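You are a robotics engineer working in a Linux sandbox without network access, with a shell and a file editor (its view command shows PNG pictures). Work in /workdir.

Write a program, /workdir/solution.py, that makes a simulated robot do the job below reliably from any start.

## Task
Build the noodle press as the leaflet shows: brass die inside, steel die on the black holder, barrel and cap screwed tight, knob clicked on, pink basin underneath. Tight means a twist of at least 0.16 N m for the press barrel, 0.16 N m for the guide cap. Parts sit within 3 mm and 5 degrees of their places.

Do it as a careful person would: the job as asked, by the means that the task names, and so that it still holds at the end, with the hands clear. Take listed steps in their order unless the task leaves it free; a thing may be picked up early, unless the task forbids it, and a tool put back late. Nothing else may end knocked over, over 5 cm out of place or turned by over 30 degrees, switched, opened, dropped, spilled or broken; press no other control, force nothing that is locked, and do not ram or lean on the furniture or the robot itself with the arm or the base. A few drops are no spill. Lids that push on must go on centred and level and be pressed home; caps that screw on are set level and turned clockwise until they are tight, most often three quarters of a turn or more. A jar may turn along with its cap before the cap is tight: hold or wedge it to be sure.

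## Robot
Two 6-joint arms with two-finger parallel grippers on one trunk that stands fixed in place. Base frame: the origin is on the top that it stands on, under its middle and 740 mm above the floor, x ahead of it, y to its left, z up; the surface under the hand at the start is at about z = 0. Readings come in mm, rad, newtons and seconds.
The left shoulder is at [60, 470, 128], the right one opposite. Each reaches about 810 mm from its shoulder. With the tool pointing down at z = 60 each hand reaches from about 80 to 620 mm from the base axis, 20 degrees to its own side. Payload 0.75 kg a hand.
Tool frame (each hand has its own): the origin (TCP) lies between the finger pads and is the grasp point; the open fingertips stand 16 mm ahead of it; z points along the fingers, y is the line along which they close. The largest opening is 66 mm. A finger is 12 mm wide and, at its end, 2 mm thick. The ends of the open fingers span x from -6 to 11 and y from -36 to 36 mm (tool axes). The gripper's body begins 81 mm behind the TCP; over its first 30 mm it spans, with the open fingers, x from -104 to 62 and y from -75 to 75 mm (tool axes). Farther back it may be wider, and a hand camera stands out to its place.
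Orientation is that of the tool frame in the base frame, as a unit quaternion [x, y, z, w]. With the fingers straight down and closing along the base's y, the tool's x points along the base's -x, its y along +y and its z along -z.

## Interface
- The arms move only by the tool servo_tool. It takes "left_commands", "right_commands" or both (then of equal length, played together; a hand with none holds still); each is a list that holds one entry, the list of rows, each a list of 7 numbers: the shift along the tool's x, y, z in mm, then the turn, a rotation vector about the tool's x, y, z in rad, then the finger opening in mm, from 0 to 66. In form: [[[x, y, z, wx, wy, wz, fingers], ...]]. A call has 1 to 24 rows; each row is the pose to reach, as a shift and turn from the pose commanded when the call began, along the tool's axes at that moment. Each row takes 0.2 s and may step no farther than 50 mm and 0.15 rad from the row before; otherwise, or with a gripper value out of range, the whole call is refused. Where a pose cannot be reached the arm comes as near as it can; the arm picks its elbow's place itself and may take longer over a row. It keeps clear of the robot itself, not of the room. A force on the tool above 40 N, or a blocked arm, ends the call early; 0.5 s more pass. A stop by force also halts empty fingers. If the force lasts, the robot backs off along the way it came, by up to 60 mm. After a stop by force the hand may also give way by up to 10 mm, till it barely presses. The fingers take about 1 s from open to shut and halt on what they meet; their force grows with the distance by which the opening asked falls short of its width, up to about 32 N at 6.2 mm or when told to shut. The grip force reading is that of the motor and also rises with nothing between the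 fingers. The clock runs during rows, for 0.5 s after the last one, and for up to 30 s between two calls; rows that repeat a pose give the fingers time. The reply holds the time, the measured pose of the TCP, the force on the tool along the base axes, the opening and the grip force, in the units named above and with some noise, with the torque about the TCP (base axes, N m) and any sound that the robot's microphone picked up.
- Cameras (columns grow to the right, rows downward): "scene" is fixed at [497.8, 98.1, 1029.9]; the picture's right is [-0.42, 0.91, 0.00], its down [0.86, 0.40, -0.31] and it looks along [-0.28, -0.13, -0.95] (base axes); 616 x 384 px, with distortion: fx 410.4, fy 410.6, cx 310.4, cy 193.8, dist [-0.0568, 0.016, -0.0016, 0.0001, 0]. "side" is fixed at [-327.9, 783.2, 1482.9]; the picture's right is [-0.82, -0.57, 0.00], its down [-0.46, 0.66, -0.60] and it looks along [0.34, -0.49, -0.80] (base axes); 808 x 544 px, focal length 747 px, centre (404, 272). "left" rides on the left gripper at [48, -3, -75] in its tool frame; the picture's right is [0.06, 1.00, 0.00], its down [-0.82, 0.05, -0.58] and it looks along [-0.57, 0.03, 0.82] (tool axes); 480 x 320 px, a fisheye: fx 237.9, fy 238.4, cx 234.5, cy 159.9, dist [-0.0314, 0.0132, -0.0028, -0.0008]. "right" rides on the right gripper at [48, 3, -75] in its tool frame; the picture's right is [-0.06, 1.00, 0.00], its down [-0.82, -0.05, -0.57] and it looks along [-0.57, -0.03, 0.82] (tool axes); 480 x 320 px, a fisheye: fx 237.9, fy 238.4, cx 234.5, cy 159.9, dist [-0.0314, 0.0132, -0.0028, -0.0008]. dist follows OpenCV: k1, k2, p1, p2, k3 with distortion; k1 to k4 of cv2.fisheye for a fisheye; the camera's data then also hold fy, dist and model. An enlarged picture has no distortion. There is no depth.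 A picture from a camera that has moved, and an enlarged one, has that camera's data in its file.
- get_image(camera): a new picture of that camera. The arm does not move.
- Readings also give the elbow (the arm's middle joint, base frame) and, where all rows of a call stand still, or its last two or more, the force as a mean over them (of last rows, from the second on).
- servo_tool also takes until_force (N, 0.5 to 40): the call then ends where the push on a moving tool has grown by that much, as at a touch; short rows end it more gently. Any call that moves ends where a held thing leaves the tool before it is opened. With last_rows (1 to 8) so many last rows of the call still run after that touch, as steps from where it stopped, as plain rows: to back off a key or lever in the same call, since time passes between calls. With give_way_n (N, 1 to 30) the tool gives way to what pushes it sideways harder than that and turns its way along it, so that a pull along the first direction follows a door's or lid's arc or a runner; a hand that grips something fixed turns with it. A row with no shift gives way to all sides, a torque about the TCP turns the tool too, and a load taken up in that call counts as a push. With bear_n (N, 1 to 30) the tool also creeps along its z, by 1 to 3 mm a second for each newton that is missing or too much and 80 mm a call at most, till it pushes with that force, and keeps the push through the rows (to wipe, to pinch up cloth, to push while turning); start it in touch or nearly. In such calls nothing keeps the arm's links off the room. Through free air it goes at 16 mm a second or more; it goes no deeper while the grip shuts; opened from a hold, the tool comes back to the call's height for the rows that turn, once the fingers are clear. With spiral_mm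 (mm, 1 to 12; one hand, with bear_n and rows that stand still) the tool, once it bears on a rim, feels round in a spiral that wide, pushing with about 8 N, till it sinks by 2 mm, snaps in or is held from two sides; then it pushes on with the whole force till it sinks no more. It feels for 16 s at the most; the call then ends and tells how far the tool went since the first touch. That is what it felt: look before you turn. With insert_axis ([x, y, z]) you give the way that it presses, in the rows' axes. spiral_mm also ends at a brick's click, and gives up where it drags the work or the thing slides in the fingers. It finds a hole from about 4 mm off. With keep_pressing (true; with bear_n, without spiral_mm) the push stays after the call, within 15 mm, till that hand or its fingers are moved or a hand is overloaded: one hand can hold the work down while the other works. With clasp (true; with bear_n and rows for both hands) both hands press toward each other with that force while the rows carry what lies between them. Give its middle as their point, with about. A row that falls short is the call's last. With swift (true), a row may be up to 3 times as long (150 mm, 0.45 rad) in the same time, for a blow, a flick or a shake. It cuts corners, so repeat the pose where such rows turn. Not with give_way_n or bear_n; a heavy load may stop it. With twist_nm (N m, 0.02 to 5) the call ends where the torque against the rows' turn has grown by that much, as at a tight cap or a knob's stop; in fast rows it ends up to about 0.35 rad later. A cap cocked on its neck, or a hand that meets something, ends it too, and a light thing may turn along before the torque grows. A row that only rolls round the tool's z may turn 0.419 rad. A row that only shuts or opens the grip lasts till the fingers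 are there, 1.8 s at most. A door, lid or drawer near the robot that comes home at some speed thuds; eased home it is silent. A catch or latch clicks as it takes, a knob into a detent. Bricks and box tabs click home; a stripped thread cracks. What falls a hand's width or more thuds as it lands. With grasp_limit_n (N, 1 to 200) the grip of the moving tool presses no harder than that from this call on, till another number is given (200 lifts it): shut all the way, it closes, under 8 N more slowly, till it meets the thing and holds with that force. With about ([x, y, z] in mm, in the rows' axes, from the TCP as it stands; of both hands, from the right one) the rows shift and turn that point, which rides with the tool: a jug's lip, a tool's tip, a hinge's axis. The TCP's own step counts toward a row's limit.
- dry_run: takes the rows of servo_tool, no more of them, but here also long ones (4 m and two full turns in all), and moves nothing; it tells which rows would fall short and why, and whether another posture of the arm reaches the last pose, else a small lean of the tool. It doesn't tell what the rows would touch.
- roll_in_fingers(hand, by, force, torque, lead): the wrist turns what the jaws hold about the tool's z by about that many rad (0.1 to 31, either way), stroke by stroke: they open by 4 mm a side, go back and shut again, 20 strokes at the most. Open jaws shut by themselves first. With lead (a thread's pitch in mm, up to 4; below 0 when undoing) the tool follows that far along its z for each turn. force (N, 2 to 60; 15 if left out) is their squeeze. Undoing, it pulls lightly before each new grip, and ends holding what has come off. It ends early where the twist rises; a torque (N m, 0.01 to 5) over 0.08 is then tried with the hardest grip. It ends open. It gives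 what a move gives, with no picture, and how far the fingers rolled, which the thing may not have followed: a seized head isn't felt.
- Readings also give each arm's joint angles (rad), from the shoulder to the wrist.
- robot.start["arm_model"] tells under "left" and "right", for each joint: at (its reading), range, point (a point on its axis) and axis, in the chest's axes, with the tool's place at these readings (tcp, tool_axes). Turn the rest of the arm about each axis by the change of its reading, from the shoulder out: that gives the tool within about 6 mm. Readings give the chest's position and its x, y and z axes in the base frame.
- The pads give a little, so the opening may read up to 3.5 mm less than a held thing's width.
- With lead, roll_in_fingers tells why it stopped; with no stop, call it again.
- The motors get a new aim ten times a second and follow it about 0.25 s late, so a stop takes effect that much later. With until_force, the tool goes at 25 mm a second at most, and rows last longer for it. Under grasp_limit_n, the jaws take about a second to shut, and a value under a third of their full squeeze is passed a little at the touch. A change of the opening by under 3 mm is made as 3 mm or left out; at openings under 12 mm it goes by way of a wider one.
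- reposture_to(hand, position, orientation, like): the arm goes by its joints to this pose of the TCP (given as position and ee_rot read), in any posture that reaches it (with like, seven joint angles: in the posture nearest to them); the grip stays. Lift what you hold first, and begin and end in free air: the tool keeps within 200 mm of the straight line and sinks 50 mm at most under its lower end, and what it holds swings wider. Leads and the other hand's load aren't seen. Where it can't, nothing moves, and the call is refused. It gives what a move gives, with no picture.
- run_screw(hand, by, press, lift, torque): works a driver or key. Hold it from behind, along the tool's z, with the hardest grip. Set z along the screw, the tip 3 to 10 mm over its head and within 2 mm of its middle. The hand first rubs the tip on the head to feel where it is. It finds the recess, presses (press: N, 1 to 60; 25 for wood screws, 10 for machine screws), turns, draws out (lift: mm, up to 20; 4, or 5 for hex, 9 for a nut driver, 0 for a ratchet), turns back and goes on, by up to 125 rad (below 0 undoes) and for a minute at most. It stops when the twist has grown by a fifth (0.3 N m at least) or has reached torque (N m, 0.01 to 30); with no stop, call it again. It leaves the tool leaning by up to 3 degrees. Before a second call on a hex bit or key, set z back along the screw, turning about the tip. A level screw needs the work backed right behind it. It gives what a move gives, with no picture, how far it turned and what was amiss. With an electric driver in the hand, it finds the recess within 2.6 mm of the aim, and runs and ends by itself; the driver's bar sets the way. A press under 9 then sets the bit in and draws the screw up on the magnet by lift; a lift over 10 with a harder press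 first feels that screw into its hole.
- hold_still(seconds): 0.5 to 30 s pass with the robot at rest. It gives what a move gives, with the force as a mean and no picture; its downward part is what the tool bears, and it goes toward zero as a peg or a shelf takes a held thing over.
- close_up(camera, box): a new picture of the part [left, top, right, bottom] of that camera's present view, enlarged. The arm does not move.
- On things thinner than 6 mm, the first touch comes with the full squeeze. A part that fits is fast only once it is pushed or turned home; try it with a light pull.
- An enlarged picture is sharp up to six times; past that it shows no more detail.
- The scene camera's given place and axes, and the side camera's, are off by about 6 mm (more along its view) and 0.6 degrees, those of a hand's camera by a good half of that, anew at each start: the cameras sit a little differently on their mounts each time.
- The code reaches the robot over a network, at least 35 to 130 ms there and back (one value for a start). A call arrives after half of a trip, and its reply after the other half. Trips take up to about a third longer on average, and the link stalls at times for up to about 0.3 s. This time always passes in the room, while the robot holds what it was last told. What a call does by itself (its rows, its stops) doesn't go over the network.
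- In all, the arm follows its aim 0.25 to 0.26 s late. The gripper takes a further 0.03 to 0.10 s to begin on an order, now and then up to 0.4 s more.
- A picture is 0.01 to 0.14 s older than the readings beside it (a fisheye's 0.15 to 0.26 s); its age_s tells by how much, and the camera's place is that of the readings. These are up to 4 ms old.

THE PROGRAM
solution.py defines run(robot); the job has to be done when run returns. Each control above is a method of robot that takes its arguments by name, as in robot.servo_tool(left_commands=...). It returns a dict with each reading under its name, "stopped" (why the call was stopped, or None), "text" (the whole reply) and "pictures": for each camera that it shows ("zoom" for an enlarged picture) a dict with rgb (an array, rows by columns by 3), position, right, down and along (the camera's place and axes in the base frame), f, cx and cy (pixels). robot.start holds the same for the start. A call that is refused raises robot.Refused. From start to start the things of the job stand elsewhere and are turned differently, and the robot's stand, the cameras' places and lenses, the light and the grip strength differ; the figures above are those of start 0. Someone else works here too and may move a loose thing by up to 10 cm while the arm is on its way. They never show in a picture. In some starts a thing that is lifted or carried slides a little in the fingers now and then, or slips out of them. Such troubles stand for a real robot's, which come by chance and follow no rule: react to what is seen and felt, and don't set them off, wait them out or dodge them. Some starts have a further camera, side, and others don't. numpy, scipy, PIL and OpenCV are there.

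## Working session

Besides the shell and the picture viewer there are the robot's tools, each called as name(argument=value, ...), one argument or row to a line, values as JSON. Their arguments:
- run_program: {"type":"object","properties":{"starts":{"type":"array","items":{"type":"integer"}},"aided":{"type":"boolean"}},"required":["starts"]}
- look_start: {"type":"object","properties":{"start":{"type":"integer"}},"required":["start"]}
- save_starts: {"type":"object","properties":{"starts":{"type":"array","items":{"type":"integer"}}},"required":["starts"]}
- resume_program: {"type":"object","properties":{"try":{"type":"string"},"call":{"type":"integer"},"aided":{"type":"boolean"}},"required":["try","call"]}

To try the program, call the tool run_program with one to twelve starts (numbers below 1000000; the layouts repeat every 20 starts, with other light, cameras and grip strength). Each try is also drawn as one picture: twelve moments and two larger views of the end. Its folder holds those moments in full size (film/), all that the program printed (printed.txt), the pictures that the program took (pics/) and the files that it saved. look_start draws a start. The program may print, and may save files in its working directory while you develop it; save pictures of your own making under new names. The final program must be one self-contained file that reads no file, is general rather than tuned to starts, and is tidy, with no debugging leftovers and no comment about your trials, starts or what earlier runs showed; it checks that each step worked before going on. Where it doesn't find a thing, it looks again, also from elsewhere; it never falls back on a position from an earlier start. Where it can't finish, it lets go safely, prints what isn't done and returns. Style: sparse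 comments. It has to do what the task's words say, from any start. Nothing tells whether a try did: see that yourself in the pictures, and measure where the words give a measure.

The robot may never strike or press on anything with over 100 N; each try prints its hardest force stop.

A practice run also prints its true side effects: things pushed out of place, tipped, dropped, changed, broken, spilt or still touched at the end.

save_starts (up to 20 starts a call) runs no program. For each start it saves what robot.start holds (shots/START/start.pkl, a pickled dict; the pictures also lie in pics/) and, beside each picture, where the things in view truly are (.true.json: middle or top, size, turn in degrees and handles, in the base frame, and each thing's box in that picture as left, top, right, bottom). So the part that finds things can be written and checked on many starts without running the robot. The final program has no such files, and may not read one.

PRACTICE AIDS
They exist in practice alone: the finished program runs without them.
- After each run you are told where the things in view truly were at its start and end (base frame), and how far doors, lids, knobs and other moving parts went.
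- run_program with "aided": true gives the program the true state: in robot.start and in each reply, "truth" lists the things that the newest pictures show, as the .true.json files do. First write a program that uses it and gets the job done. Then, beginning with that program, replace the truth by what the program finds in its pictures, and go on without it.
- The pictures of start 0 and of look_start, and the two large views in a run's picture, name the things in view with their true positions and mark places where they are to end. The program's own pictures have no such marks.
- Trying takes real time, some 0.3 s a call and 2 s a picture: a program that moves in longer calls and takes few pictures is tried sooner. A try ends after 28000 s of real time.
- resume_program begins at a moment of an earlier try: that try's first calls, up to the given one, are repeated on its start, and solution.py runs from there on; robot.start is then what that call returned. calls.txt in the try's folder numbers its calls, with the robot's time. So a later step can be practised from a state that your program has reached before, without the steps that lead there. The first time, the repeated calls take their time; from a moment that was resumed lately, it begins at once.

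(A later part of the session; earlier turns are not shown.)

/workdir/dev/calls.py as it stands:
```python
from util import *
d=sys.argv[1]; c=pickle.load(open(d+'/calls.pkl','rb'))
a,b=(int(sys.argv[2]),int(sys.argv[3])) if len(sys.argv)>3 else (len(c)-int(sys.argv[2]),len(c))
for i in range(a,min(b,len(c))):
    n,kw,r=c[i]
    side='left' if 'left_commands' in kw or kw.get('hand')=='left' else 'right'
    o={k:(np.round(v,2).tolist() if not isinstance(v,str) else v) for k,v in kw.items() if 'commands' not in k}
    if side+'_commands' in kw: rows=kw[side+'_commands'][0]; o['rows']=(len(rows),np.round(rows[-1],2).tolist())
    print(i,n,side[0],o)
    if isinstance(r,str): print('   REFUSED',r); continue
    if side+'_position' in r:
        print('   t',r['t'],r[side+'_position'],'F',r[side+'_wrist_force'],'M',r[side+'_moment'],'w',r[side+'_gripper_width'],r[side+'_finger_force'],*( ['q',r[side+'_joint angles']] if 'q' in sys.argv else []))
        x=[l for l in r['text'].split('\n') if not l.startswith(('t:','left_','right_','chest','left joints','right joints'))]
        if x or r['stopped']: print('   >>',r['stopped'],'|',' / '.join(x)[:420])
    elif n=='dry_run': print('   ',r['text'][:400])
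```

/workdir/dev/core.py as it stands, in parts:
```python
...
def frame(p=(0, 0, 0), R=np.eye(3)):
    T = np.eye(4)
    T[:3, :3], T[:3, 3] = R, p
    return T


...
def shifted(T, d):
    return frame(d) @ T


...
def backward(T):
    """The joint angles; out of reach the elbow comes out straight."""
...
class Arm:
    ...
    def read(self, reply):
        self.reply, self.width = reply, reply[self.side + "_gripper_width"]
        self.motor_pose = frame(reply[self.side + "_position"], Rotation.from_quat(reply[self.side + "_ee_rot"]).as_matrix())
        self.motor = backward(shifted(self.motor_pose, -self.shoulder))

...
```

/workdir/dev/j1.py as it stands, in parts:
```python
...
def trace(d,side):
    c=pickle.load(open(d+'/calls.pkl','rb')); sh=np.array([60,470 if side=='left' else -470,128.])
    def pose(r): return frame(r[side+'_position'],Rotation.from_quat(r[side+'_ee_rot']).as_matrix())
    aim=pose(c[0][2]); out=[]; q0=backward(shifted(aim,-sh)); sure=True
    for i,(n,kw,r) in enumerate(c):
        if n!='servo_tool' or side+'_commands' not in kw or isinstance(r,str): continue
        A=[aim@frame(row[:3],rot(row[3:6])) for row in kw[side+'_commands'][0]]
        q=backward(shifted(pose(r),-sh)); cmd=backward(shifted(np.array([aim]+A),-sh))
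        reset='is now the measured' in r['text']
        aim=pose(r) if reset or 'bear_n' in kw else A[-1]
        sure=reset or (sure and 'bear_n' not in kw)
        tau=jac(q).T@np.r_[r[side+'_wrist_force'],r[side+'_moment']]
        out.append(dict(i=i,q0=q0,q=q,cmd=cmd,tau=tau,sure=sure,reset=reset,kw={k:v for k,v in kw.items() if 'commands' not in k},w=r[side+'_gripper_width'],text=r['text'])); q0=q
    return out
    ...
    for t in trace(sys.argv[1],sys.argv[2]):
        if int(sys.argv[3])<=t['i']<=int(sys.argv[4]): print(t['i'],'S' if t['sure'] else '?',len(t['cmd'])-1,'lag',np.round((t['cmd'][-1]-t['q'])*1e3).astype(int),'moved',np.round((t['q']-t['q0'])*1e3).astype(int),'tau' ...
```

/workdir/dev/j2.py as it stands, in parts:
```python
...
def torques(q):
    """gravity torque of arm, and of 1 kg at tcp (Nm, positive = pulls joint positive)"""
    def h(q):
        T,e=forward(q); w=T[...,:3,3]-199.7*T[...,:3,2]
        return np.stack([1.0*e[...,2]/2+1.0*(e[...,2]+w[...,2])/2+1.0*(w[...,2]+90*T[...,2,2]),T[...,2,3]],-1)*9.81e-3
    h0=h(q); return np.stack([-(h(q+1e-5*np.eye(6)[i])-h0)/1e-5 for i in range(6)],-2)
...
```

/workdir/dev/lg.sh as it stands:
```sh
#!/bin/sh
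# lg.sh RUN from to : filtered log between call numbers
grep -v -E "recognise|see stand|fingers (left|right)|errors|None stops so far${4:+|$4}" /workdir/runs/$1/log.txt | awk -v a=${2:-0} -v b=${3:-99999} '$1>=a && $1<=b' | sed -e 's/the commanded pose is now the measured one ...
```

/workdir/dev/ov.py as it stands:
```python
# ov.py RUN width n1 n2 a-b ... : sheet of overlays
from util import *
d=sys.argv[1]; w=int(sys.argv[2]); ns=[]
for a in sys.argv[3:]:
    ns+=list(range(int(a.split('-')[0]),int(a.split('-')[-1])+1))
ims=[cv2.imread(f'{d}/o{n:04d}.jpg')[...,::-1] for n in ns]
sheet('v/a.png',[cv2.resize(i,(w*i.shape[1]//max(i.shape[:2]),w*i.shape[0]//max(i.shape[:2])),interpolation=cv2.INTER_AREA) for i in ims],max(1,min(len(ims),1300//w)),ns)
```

```bash
cd /workdir && python - <<'E'
import re
s=open('dev/j1.py').read()
s=s.replace("""        if n!='servo_tool' or""","""        if n=='reposture_to' and kw['hand']==side and not isinstance(r,str):
            aim=frame(kw['position'],Rotation.from_quat(kw['orientation']).as_matrix()); q0=backward(shifted(pose(r),-sh)); sure=True
        if n!='servo_tool' or""")
s=s.replace("'tau',np.round(t['tau'],2),","'dir',''.join('+-'[int(x<0)] for x in t['q']-t['q0']),")
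open('dev/j1.py','w').write(s)
E
W=260 dev/lg.sh 033_start52 0 80; cd dev; python j1.py ../runs/033_start52 left 0 80
```

```text
2 REPOSTURE None  [299.7 195.8 281.9]
55   >> stopped in row 1 (left hand): the force on the tool changed by as much as was asked; the commanded pose now lies on the row's line, as far along as the tool got stopped in row 1 (left hand): the force on the tool changed by as much as was asked; the co
55 UNTIL stopped in row 1 (left hand): the force on the tool changed by as much as was asked; the commanded pose now lies on the row's line, as far along as the tool got [339.9 402.3 218.3]
56   >> stopped in row 1 (left hand): the force on the tool changed by as much as was asked; the commanded pose now lies on the row's line, as far along as the tool got stopped in row 1 (left hand): the force on the tool changed by as much as was asked; the co
56 UNTIL stopped in row 1 (left hand): the force on the tool changed by as much as was asked; the commanded pose now lies on the row's line, as far along as the tool got [339.6 402.4 217.8]
57   >> stopped in row 1 (left hand): the force on the tool changed by as much as was asked; the commanded pose now lies on the row's line, as far along as the tool got stopped in row 1 (left hand): the force on the tool changed by as much as was asked; the co
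57 UNTIL stopped in row 1 (left hand): the force on the tool changed by as much as was asked; the commanded pose now lies on the row's line, as far along as the tool got [339.2 402.4 217.6]
58   >> stopped in row 1 (left hand): the force on the tool changed by as much as was asked; the commanded pose now lies on the row's line, as far along as the tool got stopped in row 1 (left hand): the force on the tool changed by as much as was asked; the co
58 UNTIL stopped in row 1 (left hand): the force on the tool changed by as much as was asked; the commanded pose now lies on the row's line, as far along as the tool got [339.7 402.2 217.7]
76 REPOSTURE None  [ 302.3 -198.1  281.5]
3 S 16 lag [  3 -22  -1   6  -5   1] moved [ 2 -1  2 -2  0  2] dir +-+-++ []
4 S 2 lag [-5 -4  0  3 -7 -8] moved [-25   1  19  33 -18 -14] dir -+++-- []
5 S 2 lag [  8 -19  -7  -4   3  10] moved [  2 -33   4  -2  24  26] dir +-+-++ []
6 S 2 lag [  6 -12   2  -4  -7   8] moved [ 38   0   8 -55 -31   5] dir +++--+ []
7 S 2 lag [ 4 -2 -8  3 -2 10] moved [ 8 -1  1 -3 -2  8] dir +-+--+ []
8 S 2 lag [ -5 -19  -1  -1   2  -2] moved [-26   4  -1  58  38 -52] dir -+-++- []
9 S 2 lag [ 3 -4 -6  2 -3  5] moved [18 42  1  2  3 54] dir ++++++ []
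10 S 2 lag [ -9 -20 -19   0  -4   0] moved [-33 -46 -36 -44 -24   1] dir -----+ []
11 S 2 lag [  7  -2 -17   0   2  -7] moved [  0  39 -11  51  18 -42] dir ++-++- []
12 S 2 lag [ 6 -8  2 -6 -2 11] moved [  5   8  44 -59  22  31] dir +++-++ []
13 S 2 lag [ -5 -23  -3   3  -3  -8] moved [ -9 -24   2  35 -12 -26] dir --++-- []
14 S 2 lag [  7  -4 -14  -3  -3  -5] moved [  8   9   1 -21   6  -5] dir +++-+- []
15 S 2 lag [-8 -5 -3  4 -4 -2] moved [ -7  10  -1  25 -48   2] dir -+-+-+ []
16 S 16 lag [ -5  -5 -20  -5  -4   5] moved [-238  232  -89  -63 -373  330] dir -+---+ []
17 S 2 lag [  5  -7 -17  -2  -7  -8] moved [  1  18 -32 -30 -10  -6] dir ++---- []
18 S 2 lag [ -4 -27 -13   1  -1   1] moved [-27 -27  -3  43  28  -8] dir ---++- []
19 S 2 lag [  2 -15  -6  -4 -13  -8] moved [  1   2  -3 -49 -39  -1] dir ++---- []
20 S 2 lag [ 3 -8  2  5 -4  2] moved [45 33 28 48  5 33] dir ++++++ []
21 S 2 lag [  3  -8 -15   5  -3 -11] moved [  1   1  -9  12  34 -17] dir ++-++- []
22 S 2 lag [ -8 -14   7  -2  -9   2] moved [ -3   3   7 -59   6  38] dir -++-++ []
23 S 2 lag [ -5 -13  -1   1  -1  -3] moved [-36  -1  26  43   7   0] dir --+++- []
24 S 2 lag [  5 -30 -18  -2  -2  -4] moved [ 27 -25  -6  10   0 -45] dir +--++- []
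25 S 2 lag [  2  -8 -11  -1  -6 -10] moved [ 16  11   1 -58 -13  -7] dir +++--- []
26 S 2 lag [ -7  -7 -17   6  -5   8] moved [-43  17 -23  49   1  35] dir -+-+++ []
27 S 2 lag [  2 -28 -18  -4  -8   0] moved [ 30 -37 -13 -43 -45  12] dir +----+ []
28 S 2 lag [ -6 -25 -15   3  -3  -4] moved [-23  -7  -2  54  46 -47] dir ---++- []
29 S 16 lag [ 5 -9  2  0  3  3] moved [ 369 -673  750  -48  318   90] dir +-+-++ []
30 S 2 lag [  3 -10   1  -2  -3   3] moved [ 26 -14  35 -12 -17  14] dir +-+--+ []
31 S 2 lag [ -8  -2 -14  -3  -5 -13] moved [ -2  20  -4  -8   4 -31] dir -+--+- []
32 S 2 lag [ -8  -4 -14   2  -4   6] moved [-42  21 -25  31   2  27] dir -+-+++ []
33 S 2 lag [  9 -11 -15  -4   0  -7] moved [ 31 -14 -18 -33  40 -10] dir +---+- []
34 S 2 lag [ -6 -11   1   0  -2  -4] moved [-22 -23  25  38 -43 -14] dir --++-- []
35 S 2 lag [  8   1 -16  -5   3   0] moved [ 36  10  -8 -45  44   0] dir ++--+- []
36 S 2 lag [  4 -10 -14  -1  -6   3] moved [  5 -22  -1  -3 -45   2] dir +----+ []
37 S 2 lag [ -9  -7   0   0   2 -10] moved [-44  -7   8   2  47  -6] dir --+++- []
38 S 2 lag [6 2 0 3 0 4] moved [ 0 28 24 54  6  0] dir -++++- []
39 S 2 lag [  5   0 -16  -5  -5  -4] moved [ 29  14 -42 -41  -8   2] dir ++---+ []
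40 S 2 lag [ -2  -7 -13  -4  -5   9] moved [-21   2  -3  -4  -5  31] dir -+---+ []
41 S 2 lag [  7 -12  -5   2  -4  -2] moved [ 14  -3   1  32 -51   1] dir +-++-+ []
42 S 16 lag [  8  -6 -14  -7  -6  10] moved [ 645  184 -182 -182  -53 1052] dir ++---+ []
43 S 2 lag [ -5 -19 -15  -7  -6  10] moved [  1   1 -12 -17 -24  31] dir ++---+ []
44 S 2 lag [ -5 -18 -14  -7   0   5] moved [-18  -2 -19 -13   4   0] dir ----+- []
45 S 2 lag [ -1 -16   1   0  -3  -5] moved [  2 -10  39   9 -12 -33] dir +-++-- []
46 S 2 lag [  6   0 -18   1   4   2] moved [ 31  29 -24  39  45  -1] dir ++-++- []
47 S 2 lag [ 6 -4  2 -6 -1  8] moved [ 16  15  26 -33 -39  26] dir +++--+ []
48 S 2 lag [ -5 -20  -1  -3  -2   5] moved [-34   1   0  -9   9  16] dir -+--++ []
49 S 2 lag [-7 -8 -2 -1  5 -9] moved [-17  -1  12  33  29 -40] dir --+++- []
50 S 2 lag [  4 -13 -15  -5  -1   0] moved [  1   1  -1 -45   4  -6] dir ++--+- []
51 S 2 lag [  3  -4 -18  -2   0  -7] moved [  6  -1 -51   5 -38  -4] dir +--+-- []
52 S 2 lag [  5 -21   1   2   3   7] moved [ 36 -36  49   9  39  25] dir +-++++ []
53 S 2 lag [  4 -15 -20  -4   2   5] moved [  9 -19  -2  -7  -3  11] dir +----+ []
54 S 2 lag [ -7  -2 -20   3   1   3] moved [ -1  38 -34   6 -37   2] dir -+-+-+ []
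55 S 1 lag [ -6  -4 -17   2  10  -2] moved [-1  2 -9  1 -2  4] dir -+-+-+ ['until_force']
56 S 1 lag [ -4  -4 -11  -3   2   2] moved [-2  1  0  4  1 -3] dir -++++- ['until_force']
57 S 1 lag [ -4  -5 -18  -2   6   2] moved [ 0  0  0 -1  2 -1] dir +++-+- ['until_force']
58 S 1 lag [ -5  -4 -12   0   3   0] moved [ 1 -1  1 -2 -3  3] dir +-+--+ ['until_force']
59 S 2 lag [ -6 -19 -13  -3  -2  -3] moved [-44 -41  -3  31   5  -4] dir ---++- []
60 S 2 lag [  3  -2   1   4   2 -10] moved [ 43  38  22  13  48 -21] dir +++++- []
61 S 2 lag [ -6 -16 -17  -3  -5   2] moved [-48 -27 -21  -2 -57  -8] dir ------ []
62 S 2 lag [  7 -16   2   0  -5  -8] moved [ 33 -16  16   1  -2  -8] dir +-++-- []
63 S 2 lag [ 4  0 -1 -1  3  6] moved [ 2 43 17  5 60 48] dir ++++++ []
64 S 2 lag [  7 -16 -14  -7  -3 -10] moved [ 12 -30 -34 -36 -10 -46] dir +----- []
65 ? 3 lag [  4 -14 -13  -6   8  -6] moved [  3  -2  -1  -1 -12  -3] dir +----- ['bear_n', 'insert_axis']
66 ? 2 lag [-10  -2   1  -1   3  -4] moved [-37  -7  47 -10   9  -2] dir --+-+- []
67 ? 2 lag [-12  10 -13   6   4  -4] moved [ -4  35   2  19 -11   0] dir -+++-- []
68 ? 2 lag [-10  -5 -15   2   3   0] moved [ -2 -31  -7 -26   6  -3] dir ----+- []
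69 ? 2 lag [-12  -5  -4   7   0   9] moved [ -1  -9  -2  36 -37  51] dir ---+-+ []
70 ? 2 lag [ -1   2 -20  -1   3  -2] moved [  0  -4 -27 -34  -9  -2] dir ------ []
71 ? 2 lag [  1  13 -16   6   4  -3] moved [ 38  48 -16  48  15 -48] dir ++-++- []
72 ? 2 lag [-3  6  3  4  1  4] moved [12  1 39 -4 -8 39] dir +++--+ []
73 ? 2 lag [-11  -4  -5   2   4   3] moved [ -4 -48   1  -1  39   2] dir --+-++ []
74 ? 12 lag [ -2   2 -17   5   6  -3] moved [   21    -5  -262   148   360 -1182] dir +--++- []
```

```bash
cd /workdir/dev && cat > j3.py <<'E'
from j2 import *
import matplotlib; matplotlib.use('Agg'); import matplotlib.pyplot as plt
E
python - <<'E'
import sys; sys.path.insert(0,'/workdir/dev')
from j2 import *
for d in ('033_start52','033_start53','033_start47'):
  for side in ('left','right'):
    D=[t for t in trace('/workdir/runs/'+d,side) if t['sure'] and not t['kw']][:52]
    G=np.array([torques(t['q'])[:,0] for t in D]); lag=np.array([t['cmd'][-1]-t['q'] for t in D])*1e3; mv=np.array([t['q']-t['q0'] for t in D])*1e3
    print(d,side)
    for j in range(6):
        o=[]
        for s in (1,-1):
            k=mv[:,j]*s>9
            A=np.c_[np.ones(k.sum()),G[k,j]-G[:,j].mean(),np.abs(mv[k,j]).clip(0,60)-30][:,[0,1,2] if j in(1,2) else [0,2]]; x=np.linalg.lstsq(A,lag[k,j],rcond=None)[0]
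            o.append(f"{x.round(2)} sd {np.std(lag[k,j]-A@x):.1f} n{k.sum()}")
        print('  ',j,f"G {G[:,j].mean():.1f}±{G[:,j].std():.1f}",*o,sep='  ')
E
```

```text
033_start52 left
    0  G -0.0±0.0  [5.02 0.03] sd 2.0 n17  [-5.76 -0.05] sd 1.8 n15
    1  G 4.6±2.0  [-3.52 -1.11  0.01] sd 1.7 n18  [-19.44  -3.34   0.01] sd 1.8 n14
    2  G 4.5±0.1  [0.74 1.76 0.06] sd 0.9 n12  [-16.75  -6.09  -0.04] sd 1.8 n15
    3  G 0.0±0.1  [1.93 0.  ] sd 2.1 n18  [-3.99  0.01] sd 2.0 n21
    4  G 0.1±0.1  [0.91 0.04] sd 2.3 n14  [-4.78  0.01] sd 3.1 n20
    5  G 0.0±0.0  [5.98 0.03] sd 3.1 n18  [-6.87  0.09] sd 2.9 n12
033_start52 right
    0  G 0.0±0.0  [ 4.21 -0.01] sd 3.4 n15  [-4.37  0.  ] sd 2.7 n14
    1  G 4.6±2.1  [-2.77 -0.6  -0.01] sd 1.6 n15  [-18.97  -3.49   0.08] sd 2.6 n16
    2  G 4.5±0.1  [-1.21  3.68  0.  ] sd 2.4 n19  [-19.49  -7.03  -0.01] sd 2.7 n18
    3  G -0.0±0.1  [4.34 0.08] sd 2.6 n21  [-1.87  0.02] sd 2.6 n18
    4  G 0.1±0.1  [1.06 0.12] sd 3.1 n17  [-3.3  -0.04] sd 3.0 n26
    5  G -0.0±0.0  [5.27 0.14] sd 3.2 n13  [-6.51 -0.03] sd 2.9 n16
033_start53 left
    0  G 0.0±0.0  [4.16 0.05] sd 1.5 n17  [-6.55  0.04] sd 2.0 n16
    1  G 4.6±2.0  [-3.21 -1.36  0.01] sd 1.9 n17  [-18.7   -3.32   0.06] sd 2.1 n14
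    2  G 4.5±0.1  [-0.52  9.98  0.02] sd 2.6 n11  [-16.74  -0.07  -0.02] sd 3.3 n15
    3  G 0.0±0.1  [2.05 0.06] sd 2.5 n19  [-4.19 -0.03] sd 2.4 n20
    4  G 0.1±0.1  [-1.2   0.15] sd 2.9 n16  [-4.33 -0.06] sd 3.0 n20
    5  G -0.0±0.0  [4.76 0.02] sd 2.8 n18  [-6.95 -0.03] sd 2.4 n14
033_start53 right
    0  G 0.0±0.0  [5.36 0.03] sd 2.4 n14  [-3.99  0.03] sd 2.4 n16
    1  G 4.6±2.1  [-2.74 -1.23 -0.01] sd 1.3 n15  [-18.83  -3.13   0.01] sd 1.8 n17
    2  G 4.5±0.1  [-1.92 -8.03  0.06] sd 2.6 n20  [-18.03  -3.64  -0.02] sd 2.1 n18
    3  G -0.0±0.1  [4.29 0.03] sd 2.6 n20  [-2.59  0.01] sd 2.1 n16
    4  G 0.1±0.1  [ 3.1  -0.09] sd 3.5 n15  [-3.78  0.02] sd 2.9 n24
    5  G -0.0±0.0  [4.22 0.03] sd 3.4 n14  [-5.29  0.04] sd 3.6 n16
033_start47 left
    0  G -0.0±0.0  [ 3.4  -0.01] sd 2.2 n18  [-4.47  0.09] sd 2.0 n17
    1  G 4.6±2.0  [-3.73 -1.09 -0.07] sd 1.7 n17  [-17.23  -3.43   0.05] sd 1.7 n14
    2  G 4.5±0.1  [-0.49 -5.59 -0.06] sd 1.5 n13  [-17.19  -0.68  -0.03] sd 2.1 n15
    3  G 0.0±0.1  [2.9 0.1] sd 2.7 n18  [-4.1   0.02] sd 2.7 n21
    4  G 0.1±0.1  [1.1  0.02] sd 2.3 n15  [-4.11 -0.07] sd 3.1 n20
    5  G 0.0±0.0  [3.65 0.06] sd 3.4 n17  [-3.92 -0.03] sd 3.9 n14
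033_start47 right
    0  G 0.0±0.0  [ 4.94 -0.05] sd 2.7 n13  [-4.61  0.02] sd 1.8 n16
    1  G 4.6±2.1  [-2.71 -0.64  0.03] sd 1.7 n16  [-18.13  -2.84  -0.1 ] sd 2.0 n16
    2  G 4.5±0.1  [ -2.89 -12.8   -0.05] sd 2.3 n19  [-19.86 -11.42  -0.  ] sd 2.6 n18
    3  G -0.0±0.1  [4.77 0.04] sd 3.2 n19  [-1.81  0.04] sd 1.9 n17
    4  G 0.1±0.1  [1.45 0.08] sd 2.6 n18  [-2.5   0.01] sd 2.9 n25
    5  G 0.0±0.0  [ 5.66 -0.01] sd 3.2 n13  [-8.28  0.09] sd 2.6 n14
```

```bash
cd /workdir && python dev/ov.py runs/032_start52 430 151 169 170 183 201 168; python dev/calls.py runs/032_start52 403 416 | cut -c1-170 | grep -v "stops so far"; dev/lg.sh 032_start54 60 130 sight;  dev/lg.sh 032_start47 60 150 sight
```

```text
403 get_image r {'camera': 'scene'}
404 servo_tool r {'rows': (4, [-0.6, 2.12, -4.95, 0.01, -0.01, -0.01, 0.0])}
   t 589.6 [317.1, -1.1, 264.4] F [5.0, 8.2, 10.5] M [0.12, -0.14, -0.03] w 10.8 33.4
405 servo_tool r {'rows': (6, [-1.85, 0.46, -9.66, 0.0, 0.01, -0.0, 0.0])}
   t 591.4 [315.1, -4.4, 262.0] F [3.2, 7.4, 4.5] M [-0.13, 0.09, 0.02] w 10.8 32.6
406 servo_tool l {'rows': (4, [10.28, 0.98, 2.54, 0.02, 0.0, -0.02, 66.0])}
   t 592.8 [259.7, 463.7, 285.7] F [5.3, -1.5, 3.4] M [0.09, -0.1, 0.13] w 66.0 0.0
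407 servo_tool r {'rows': (21, [344.66, -52.26, -24.21, 0.23, 0.01, 0.5, 0.0])}
   t 597.8 [252.8, -329.0, 136.8] F [-0.2, 1.9, -5.7] M [-0.02, -0.06, -0.08] w 10.8 33.0
408 servo_tool r {'rows': (6, [16.26, -1.46, 36.34, 0.01, -0.0, 0.01, 0.0])}
   t 599.6 [251.7, -330.9, 97.6] F [1.1, 0.4, -3.9] M [0.01, 0.15, 0.1] w 10.8 32.8
409 servo_tool r {'bear_n': 2, 'insert_axis': [0.41, 0.01, 0.91], 'rows': (10, [0.0, 0.0, 0.0, 0.0, 0.0, 0.0, 0.0])}
   t 602.2 [255.2, -328.0, 95.3] F [-0.6, 0.9, 3.1] M [-0.11, 0.14, 0.01] w 10.8 32.5
410 servo_tool r {'rows': (4, [-3.94, 1.06, -2.41, 0.0, -0.02, -0.01, 0.0])}
   t 603.6 [257.2, -326.9, 97.3] F [5.2, 2.0, 0.3] M [0.02, 0.12, 0.06] w 10.8 32.8
411 servo_tool r {'rows': (2, [0.0, 0.0, 0.0, 0.0, 0.0, 0.0, 26.0])}
   t 605.6 [257.7, -326.4, 97.5] F [1.3, 0.8, 0.7] M [-0.08, 0.0, -0.03] w 25.9 0.0
412 servo_tool r {'rows': (6, [-2.39, 1.69, -31.09, 0.0, -0.02, -0.01, 26.0])}
   t 607.4 [248.6, -333.2, 129.1] F [0.5, -1.1, 4.2] M [-0.12, 0.07, 0.08] w 25.9 0.1
413 servo_tool r {'rows': (7, [7.8, 3.61, -58.84, -0.0, -0.06, -0.0, 36.0])}
   t 610.4 [220.6, -350.8, 177.6] F [-0.4, -0.1, 2.9] M [0.0, 0.0, 0.0] w 35.8 0.0
414 get_image r {'camera': 'right'}
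415 close_up r {'camera': 'right', 'box': [116.73, 0.0, 348.19, 231.46]}
63 PLAN basin left 17.00 31
66 measure basin 0.98 [-1.08  1.67 -1.57] [-0.19  0.15  0.  ] #61
69 measure basin 0.98 [-0.58 -0.47 -0.27] [-0.28  0.24  0.  ] #62
72 measure basin 0.94 [-0.12 -0.29  0.39] [-0.24  0.1   0.  ] #63
73 gripped 3.80 32.10 [1.58 0.29 1.07]
76 measure basin 0.98 [-4.27  0.5   0.62] [-0.17 -0.27  0.  ] #64
79 measure basin 0.96 [-0.11 -0.11 -0.08] [-0.07 -0.09  0.  ] #66
83 measure basin 0.91 [-0.14  0.39  0.01] [0.38 0.25 0.  ] #68
83 off [-13.39   1.18   2.31] 0.76
90 measure basin 0.91 [ 0.11 -0.1  -0.55] [-0.02  0.37  0.  ] #70
90 off [-0.08 -0.43 -2.21] 0.49
94 measure basin 0.79 [-0.69  0.01  0.24] [-0.17  0.82 -0.02] #72
94 seated [ 3.17 -4.53  0.44] 1.24 [0.5, -0.2, 5.7]
99 measure basin 0.86 [ 1.83 -0.01 -1.52] [ 0.27 -0.67  0.01] #74
99 inspect basin [ 4.55 -3.65 -0.87] 1.09
99 TROUBLE the basin doesn't sit right
100 TRUTH {'name': 'noodle basin', 'centre': [321.0, 56.0, 28.0], 'yaw': 172.0, 'tilt': 0, 'foot_top_z': [4.0, 51.0]}
104 PLAN basin right 19.65 31
108 measure basin 0.88 [-1.23 -0.04  0.89] [ 0.57 -0.33  0.  ] #75
111 measure basin 0.86 [ 0.54 -0.43 -0.83] [ 0.09 -0.62 -0.  ] #76
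114 measure basin 0.85 [0.44 0.6  0.68] [ 0.33 -0.16  0.  ] #77
115 gripped 4.60 32.20 [ 0.52  1.08 -0.8 ]
118 measure basin 0.20 [-0.09  0.54  0.22] [ 0.21 -0.18  0.  ] #78
119 measure basin 0.18 [0.07 0.47 0.41] [ 0.86 -1.77  0.04] #79
119 TROUBLE the basin is not seen in the fingers
120 TRUTH {'name': 'noodle basin', 'centre': [321.0, 51.0, 49.0], 'yaw': 166.0, 'tilt': 10, 'foot_top_z': [13.0, 86.0]}
123 TROUBLE no place to put the basin down
124 TRUTH {'name': 'noodle basin', 'centre': [319.0, 47.0, 51.0], 'yaw': 166.0, 'tilt': 12, 'foot_top_z': [14.0, 87.0]}
127 TROUBLE no place to put the basin down
128 TRUTH {'name': 'noodle basin', 'centre': [316.0, 44.0, 54.0], 'yaw': 167.0, 'tilt': 14, 'foot_top_z': [12.0, 97.0]}
67 PLAN basin left 19.65 20
70 measure basin 0.15 [ 10.86 -17.25   2.51] [-0.45 -0.09 -0.  ] #59
70 TROUBLE the basin is not where it should be
71 TRUTH {'name': 'noodle basin', 'centre': [176.0, 260.0, 24.0], 'yaw': -155.0, 'tilt': 0, 'foot_top_z': [0.0, 47.0]}
75 PLAN basin left 17.00 20
78 measure basin 0.94 [-0.15 -0.49 -1.65] [-0.07 -0.11 -0.  ] #61
81 measure basin 0.90 [-0.48  0.07  0.2 ] [-0.2  -0.28 -0.  ] #62
84 measure basin 0.94 [-0.08 -0.64  0.56] [-0.24 -0.32 -0.  ] #63
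85 gripped 4.20 32.70 [-0.17  0.49  0.77]
88 measure basin 0.87 [-3.95  1.7  -0.57] [ 0.23 -0.49 -0.  ] #64
91 measure basin 0.93 [-1.73  0.54  0.27] [-1.31 -1.33 -0.02] #66
95 measure basin 0.91 [ 0.06 -0.09 -0.09] [-0.25  0.46  0.  ] #68
95 off [-12.47   2.86  -0.22] 0.54
102 measure basin 0.91 [-0.3  -0.21 -0.58] [-0.08  0.38  0.  ] #70
102 off [-1.39  0.02 -0.59] 0.59
105 measure basin 0.91 [-0.24 -0.29 -0.61] [-0.16  0.25  0.  ] #72
105 off [-0.77  0.78 -2.04] 0.50
109 measure basin 0.84 [-0.64  0.17  0.68] [-0.39  0.25 -0.  ] #74
109 seated [ 3.56 -0.74 -0.29] 0.63 [1.0, 0.6, 4.1]
114 measure basin 0.90 [0.77 0.05 0.62] [-0.13 -0.21  0.  ] #76
114 inspect basin [ 4.52 -1.05 -0.7 ] 1.13
114 TROUBLE the basin doesn't sit right
115 TRUTH {'name': 'noodle basin', 'centre': [221.0, 9.0, 28.0], 'yaw': -163.0, 'tilt': 0, 'foot_top_z': [4.0, 51.0]}
119 PLAN basin left 26.02 20
123 measure basin 0.91 [-1.33  3.51 -2.58] [ 0.21 -0.42  0.  ] #77
126 measure basin 0.80 [-0.07 -1.86  0.16] [ 0.08 -0.7  -0.  ] #78
129 measure basin 0.86 [0.05 1.34 2.32] [ 0.05 -0.25  0.  ] #79
135 gripped 4.80 33.00 [ 0.06  0.75 -1.39]
138 measure basin 0.54 [ 3.77  0.07 -3.65] [ 1.3  -1.33 -0.05] #80
138 measure basin 0.50 [ 1.67 -1.51 -8.19] [ 0.65 -2.36 -0.07] #81
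139   >> stopped in row 7 (left hand): the held thing left the tool;  stopped in row 7 (left hand): the held thing left the tool; 
139 TROUBLE the basin slipped out of the fingers
140 TRUTH {'name': 'noodle basin', 'centre': [132.0, 101.0, 27.0], 'yaw': -171.0, 'tilt': 5, 'foot_top_z': [-3.0, 57.0]}
144 PLAN basin left 19.65 20
148 measure basin 0.99 [-0.34 -1.86  2.67] [-3.79  0.   -0.  ] #83
```

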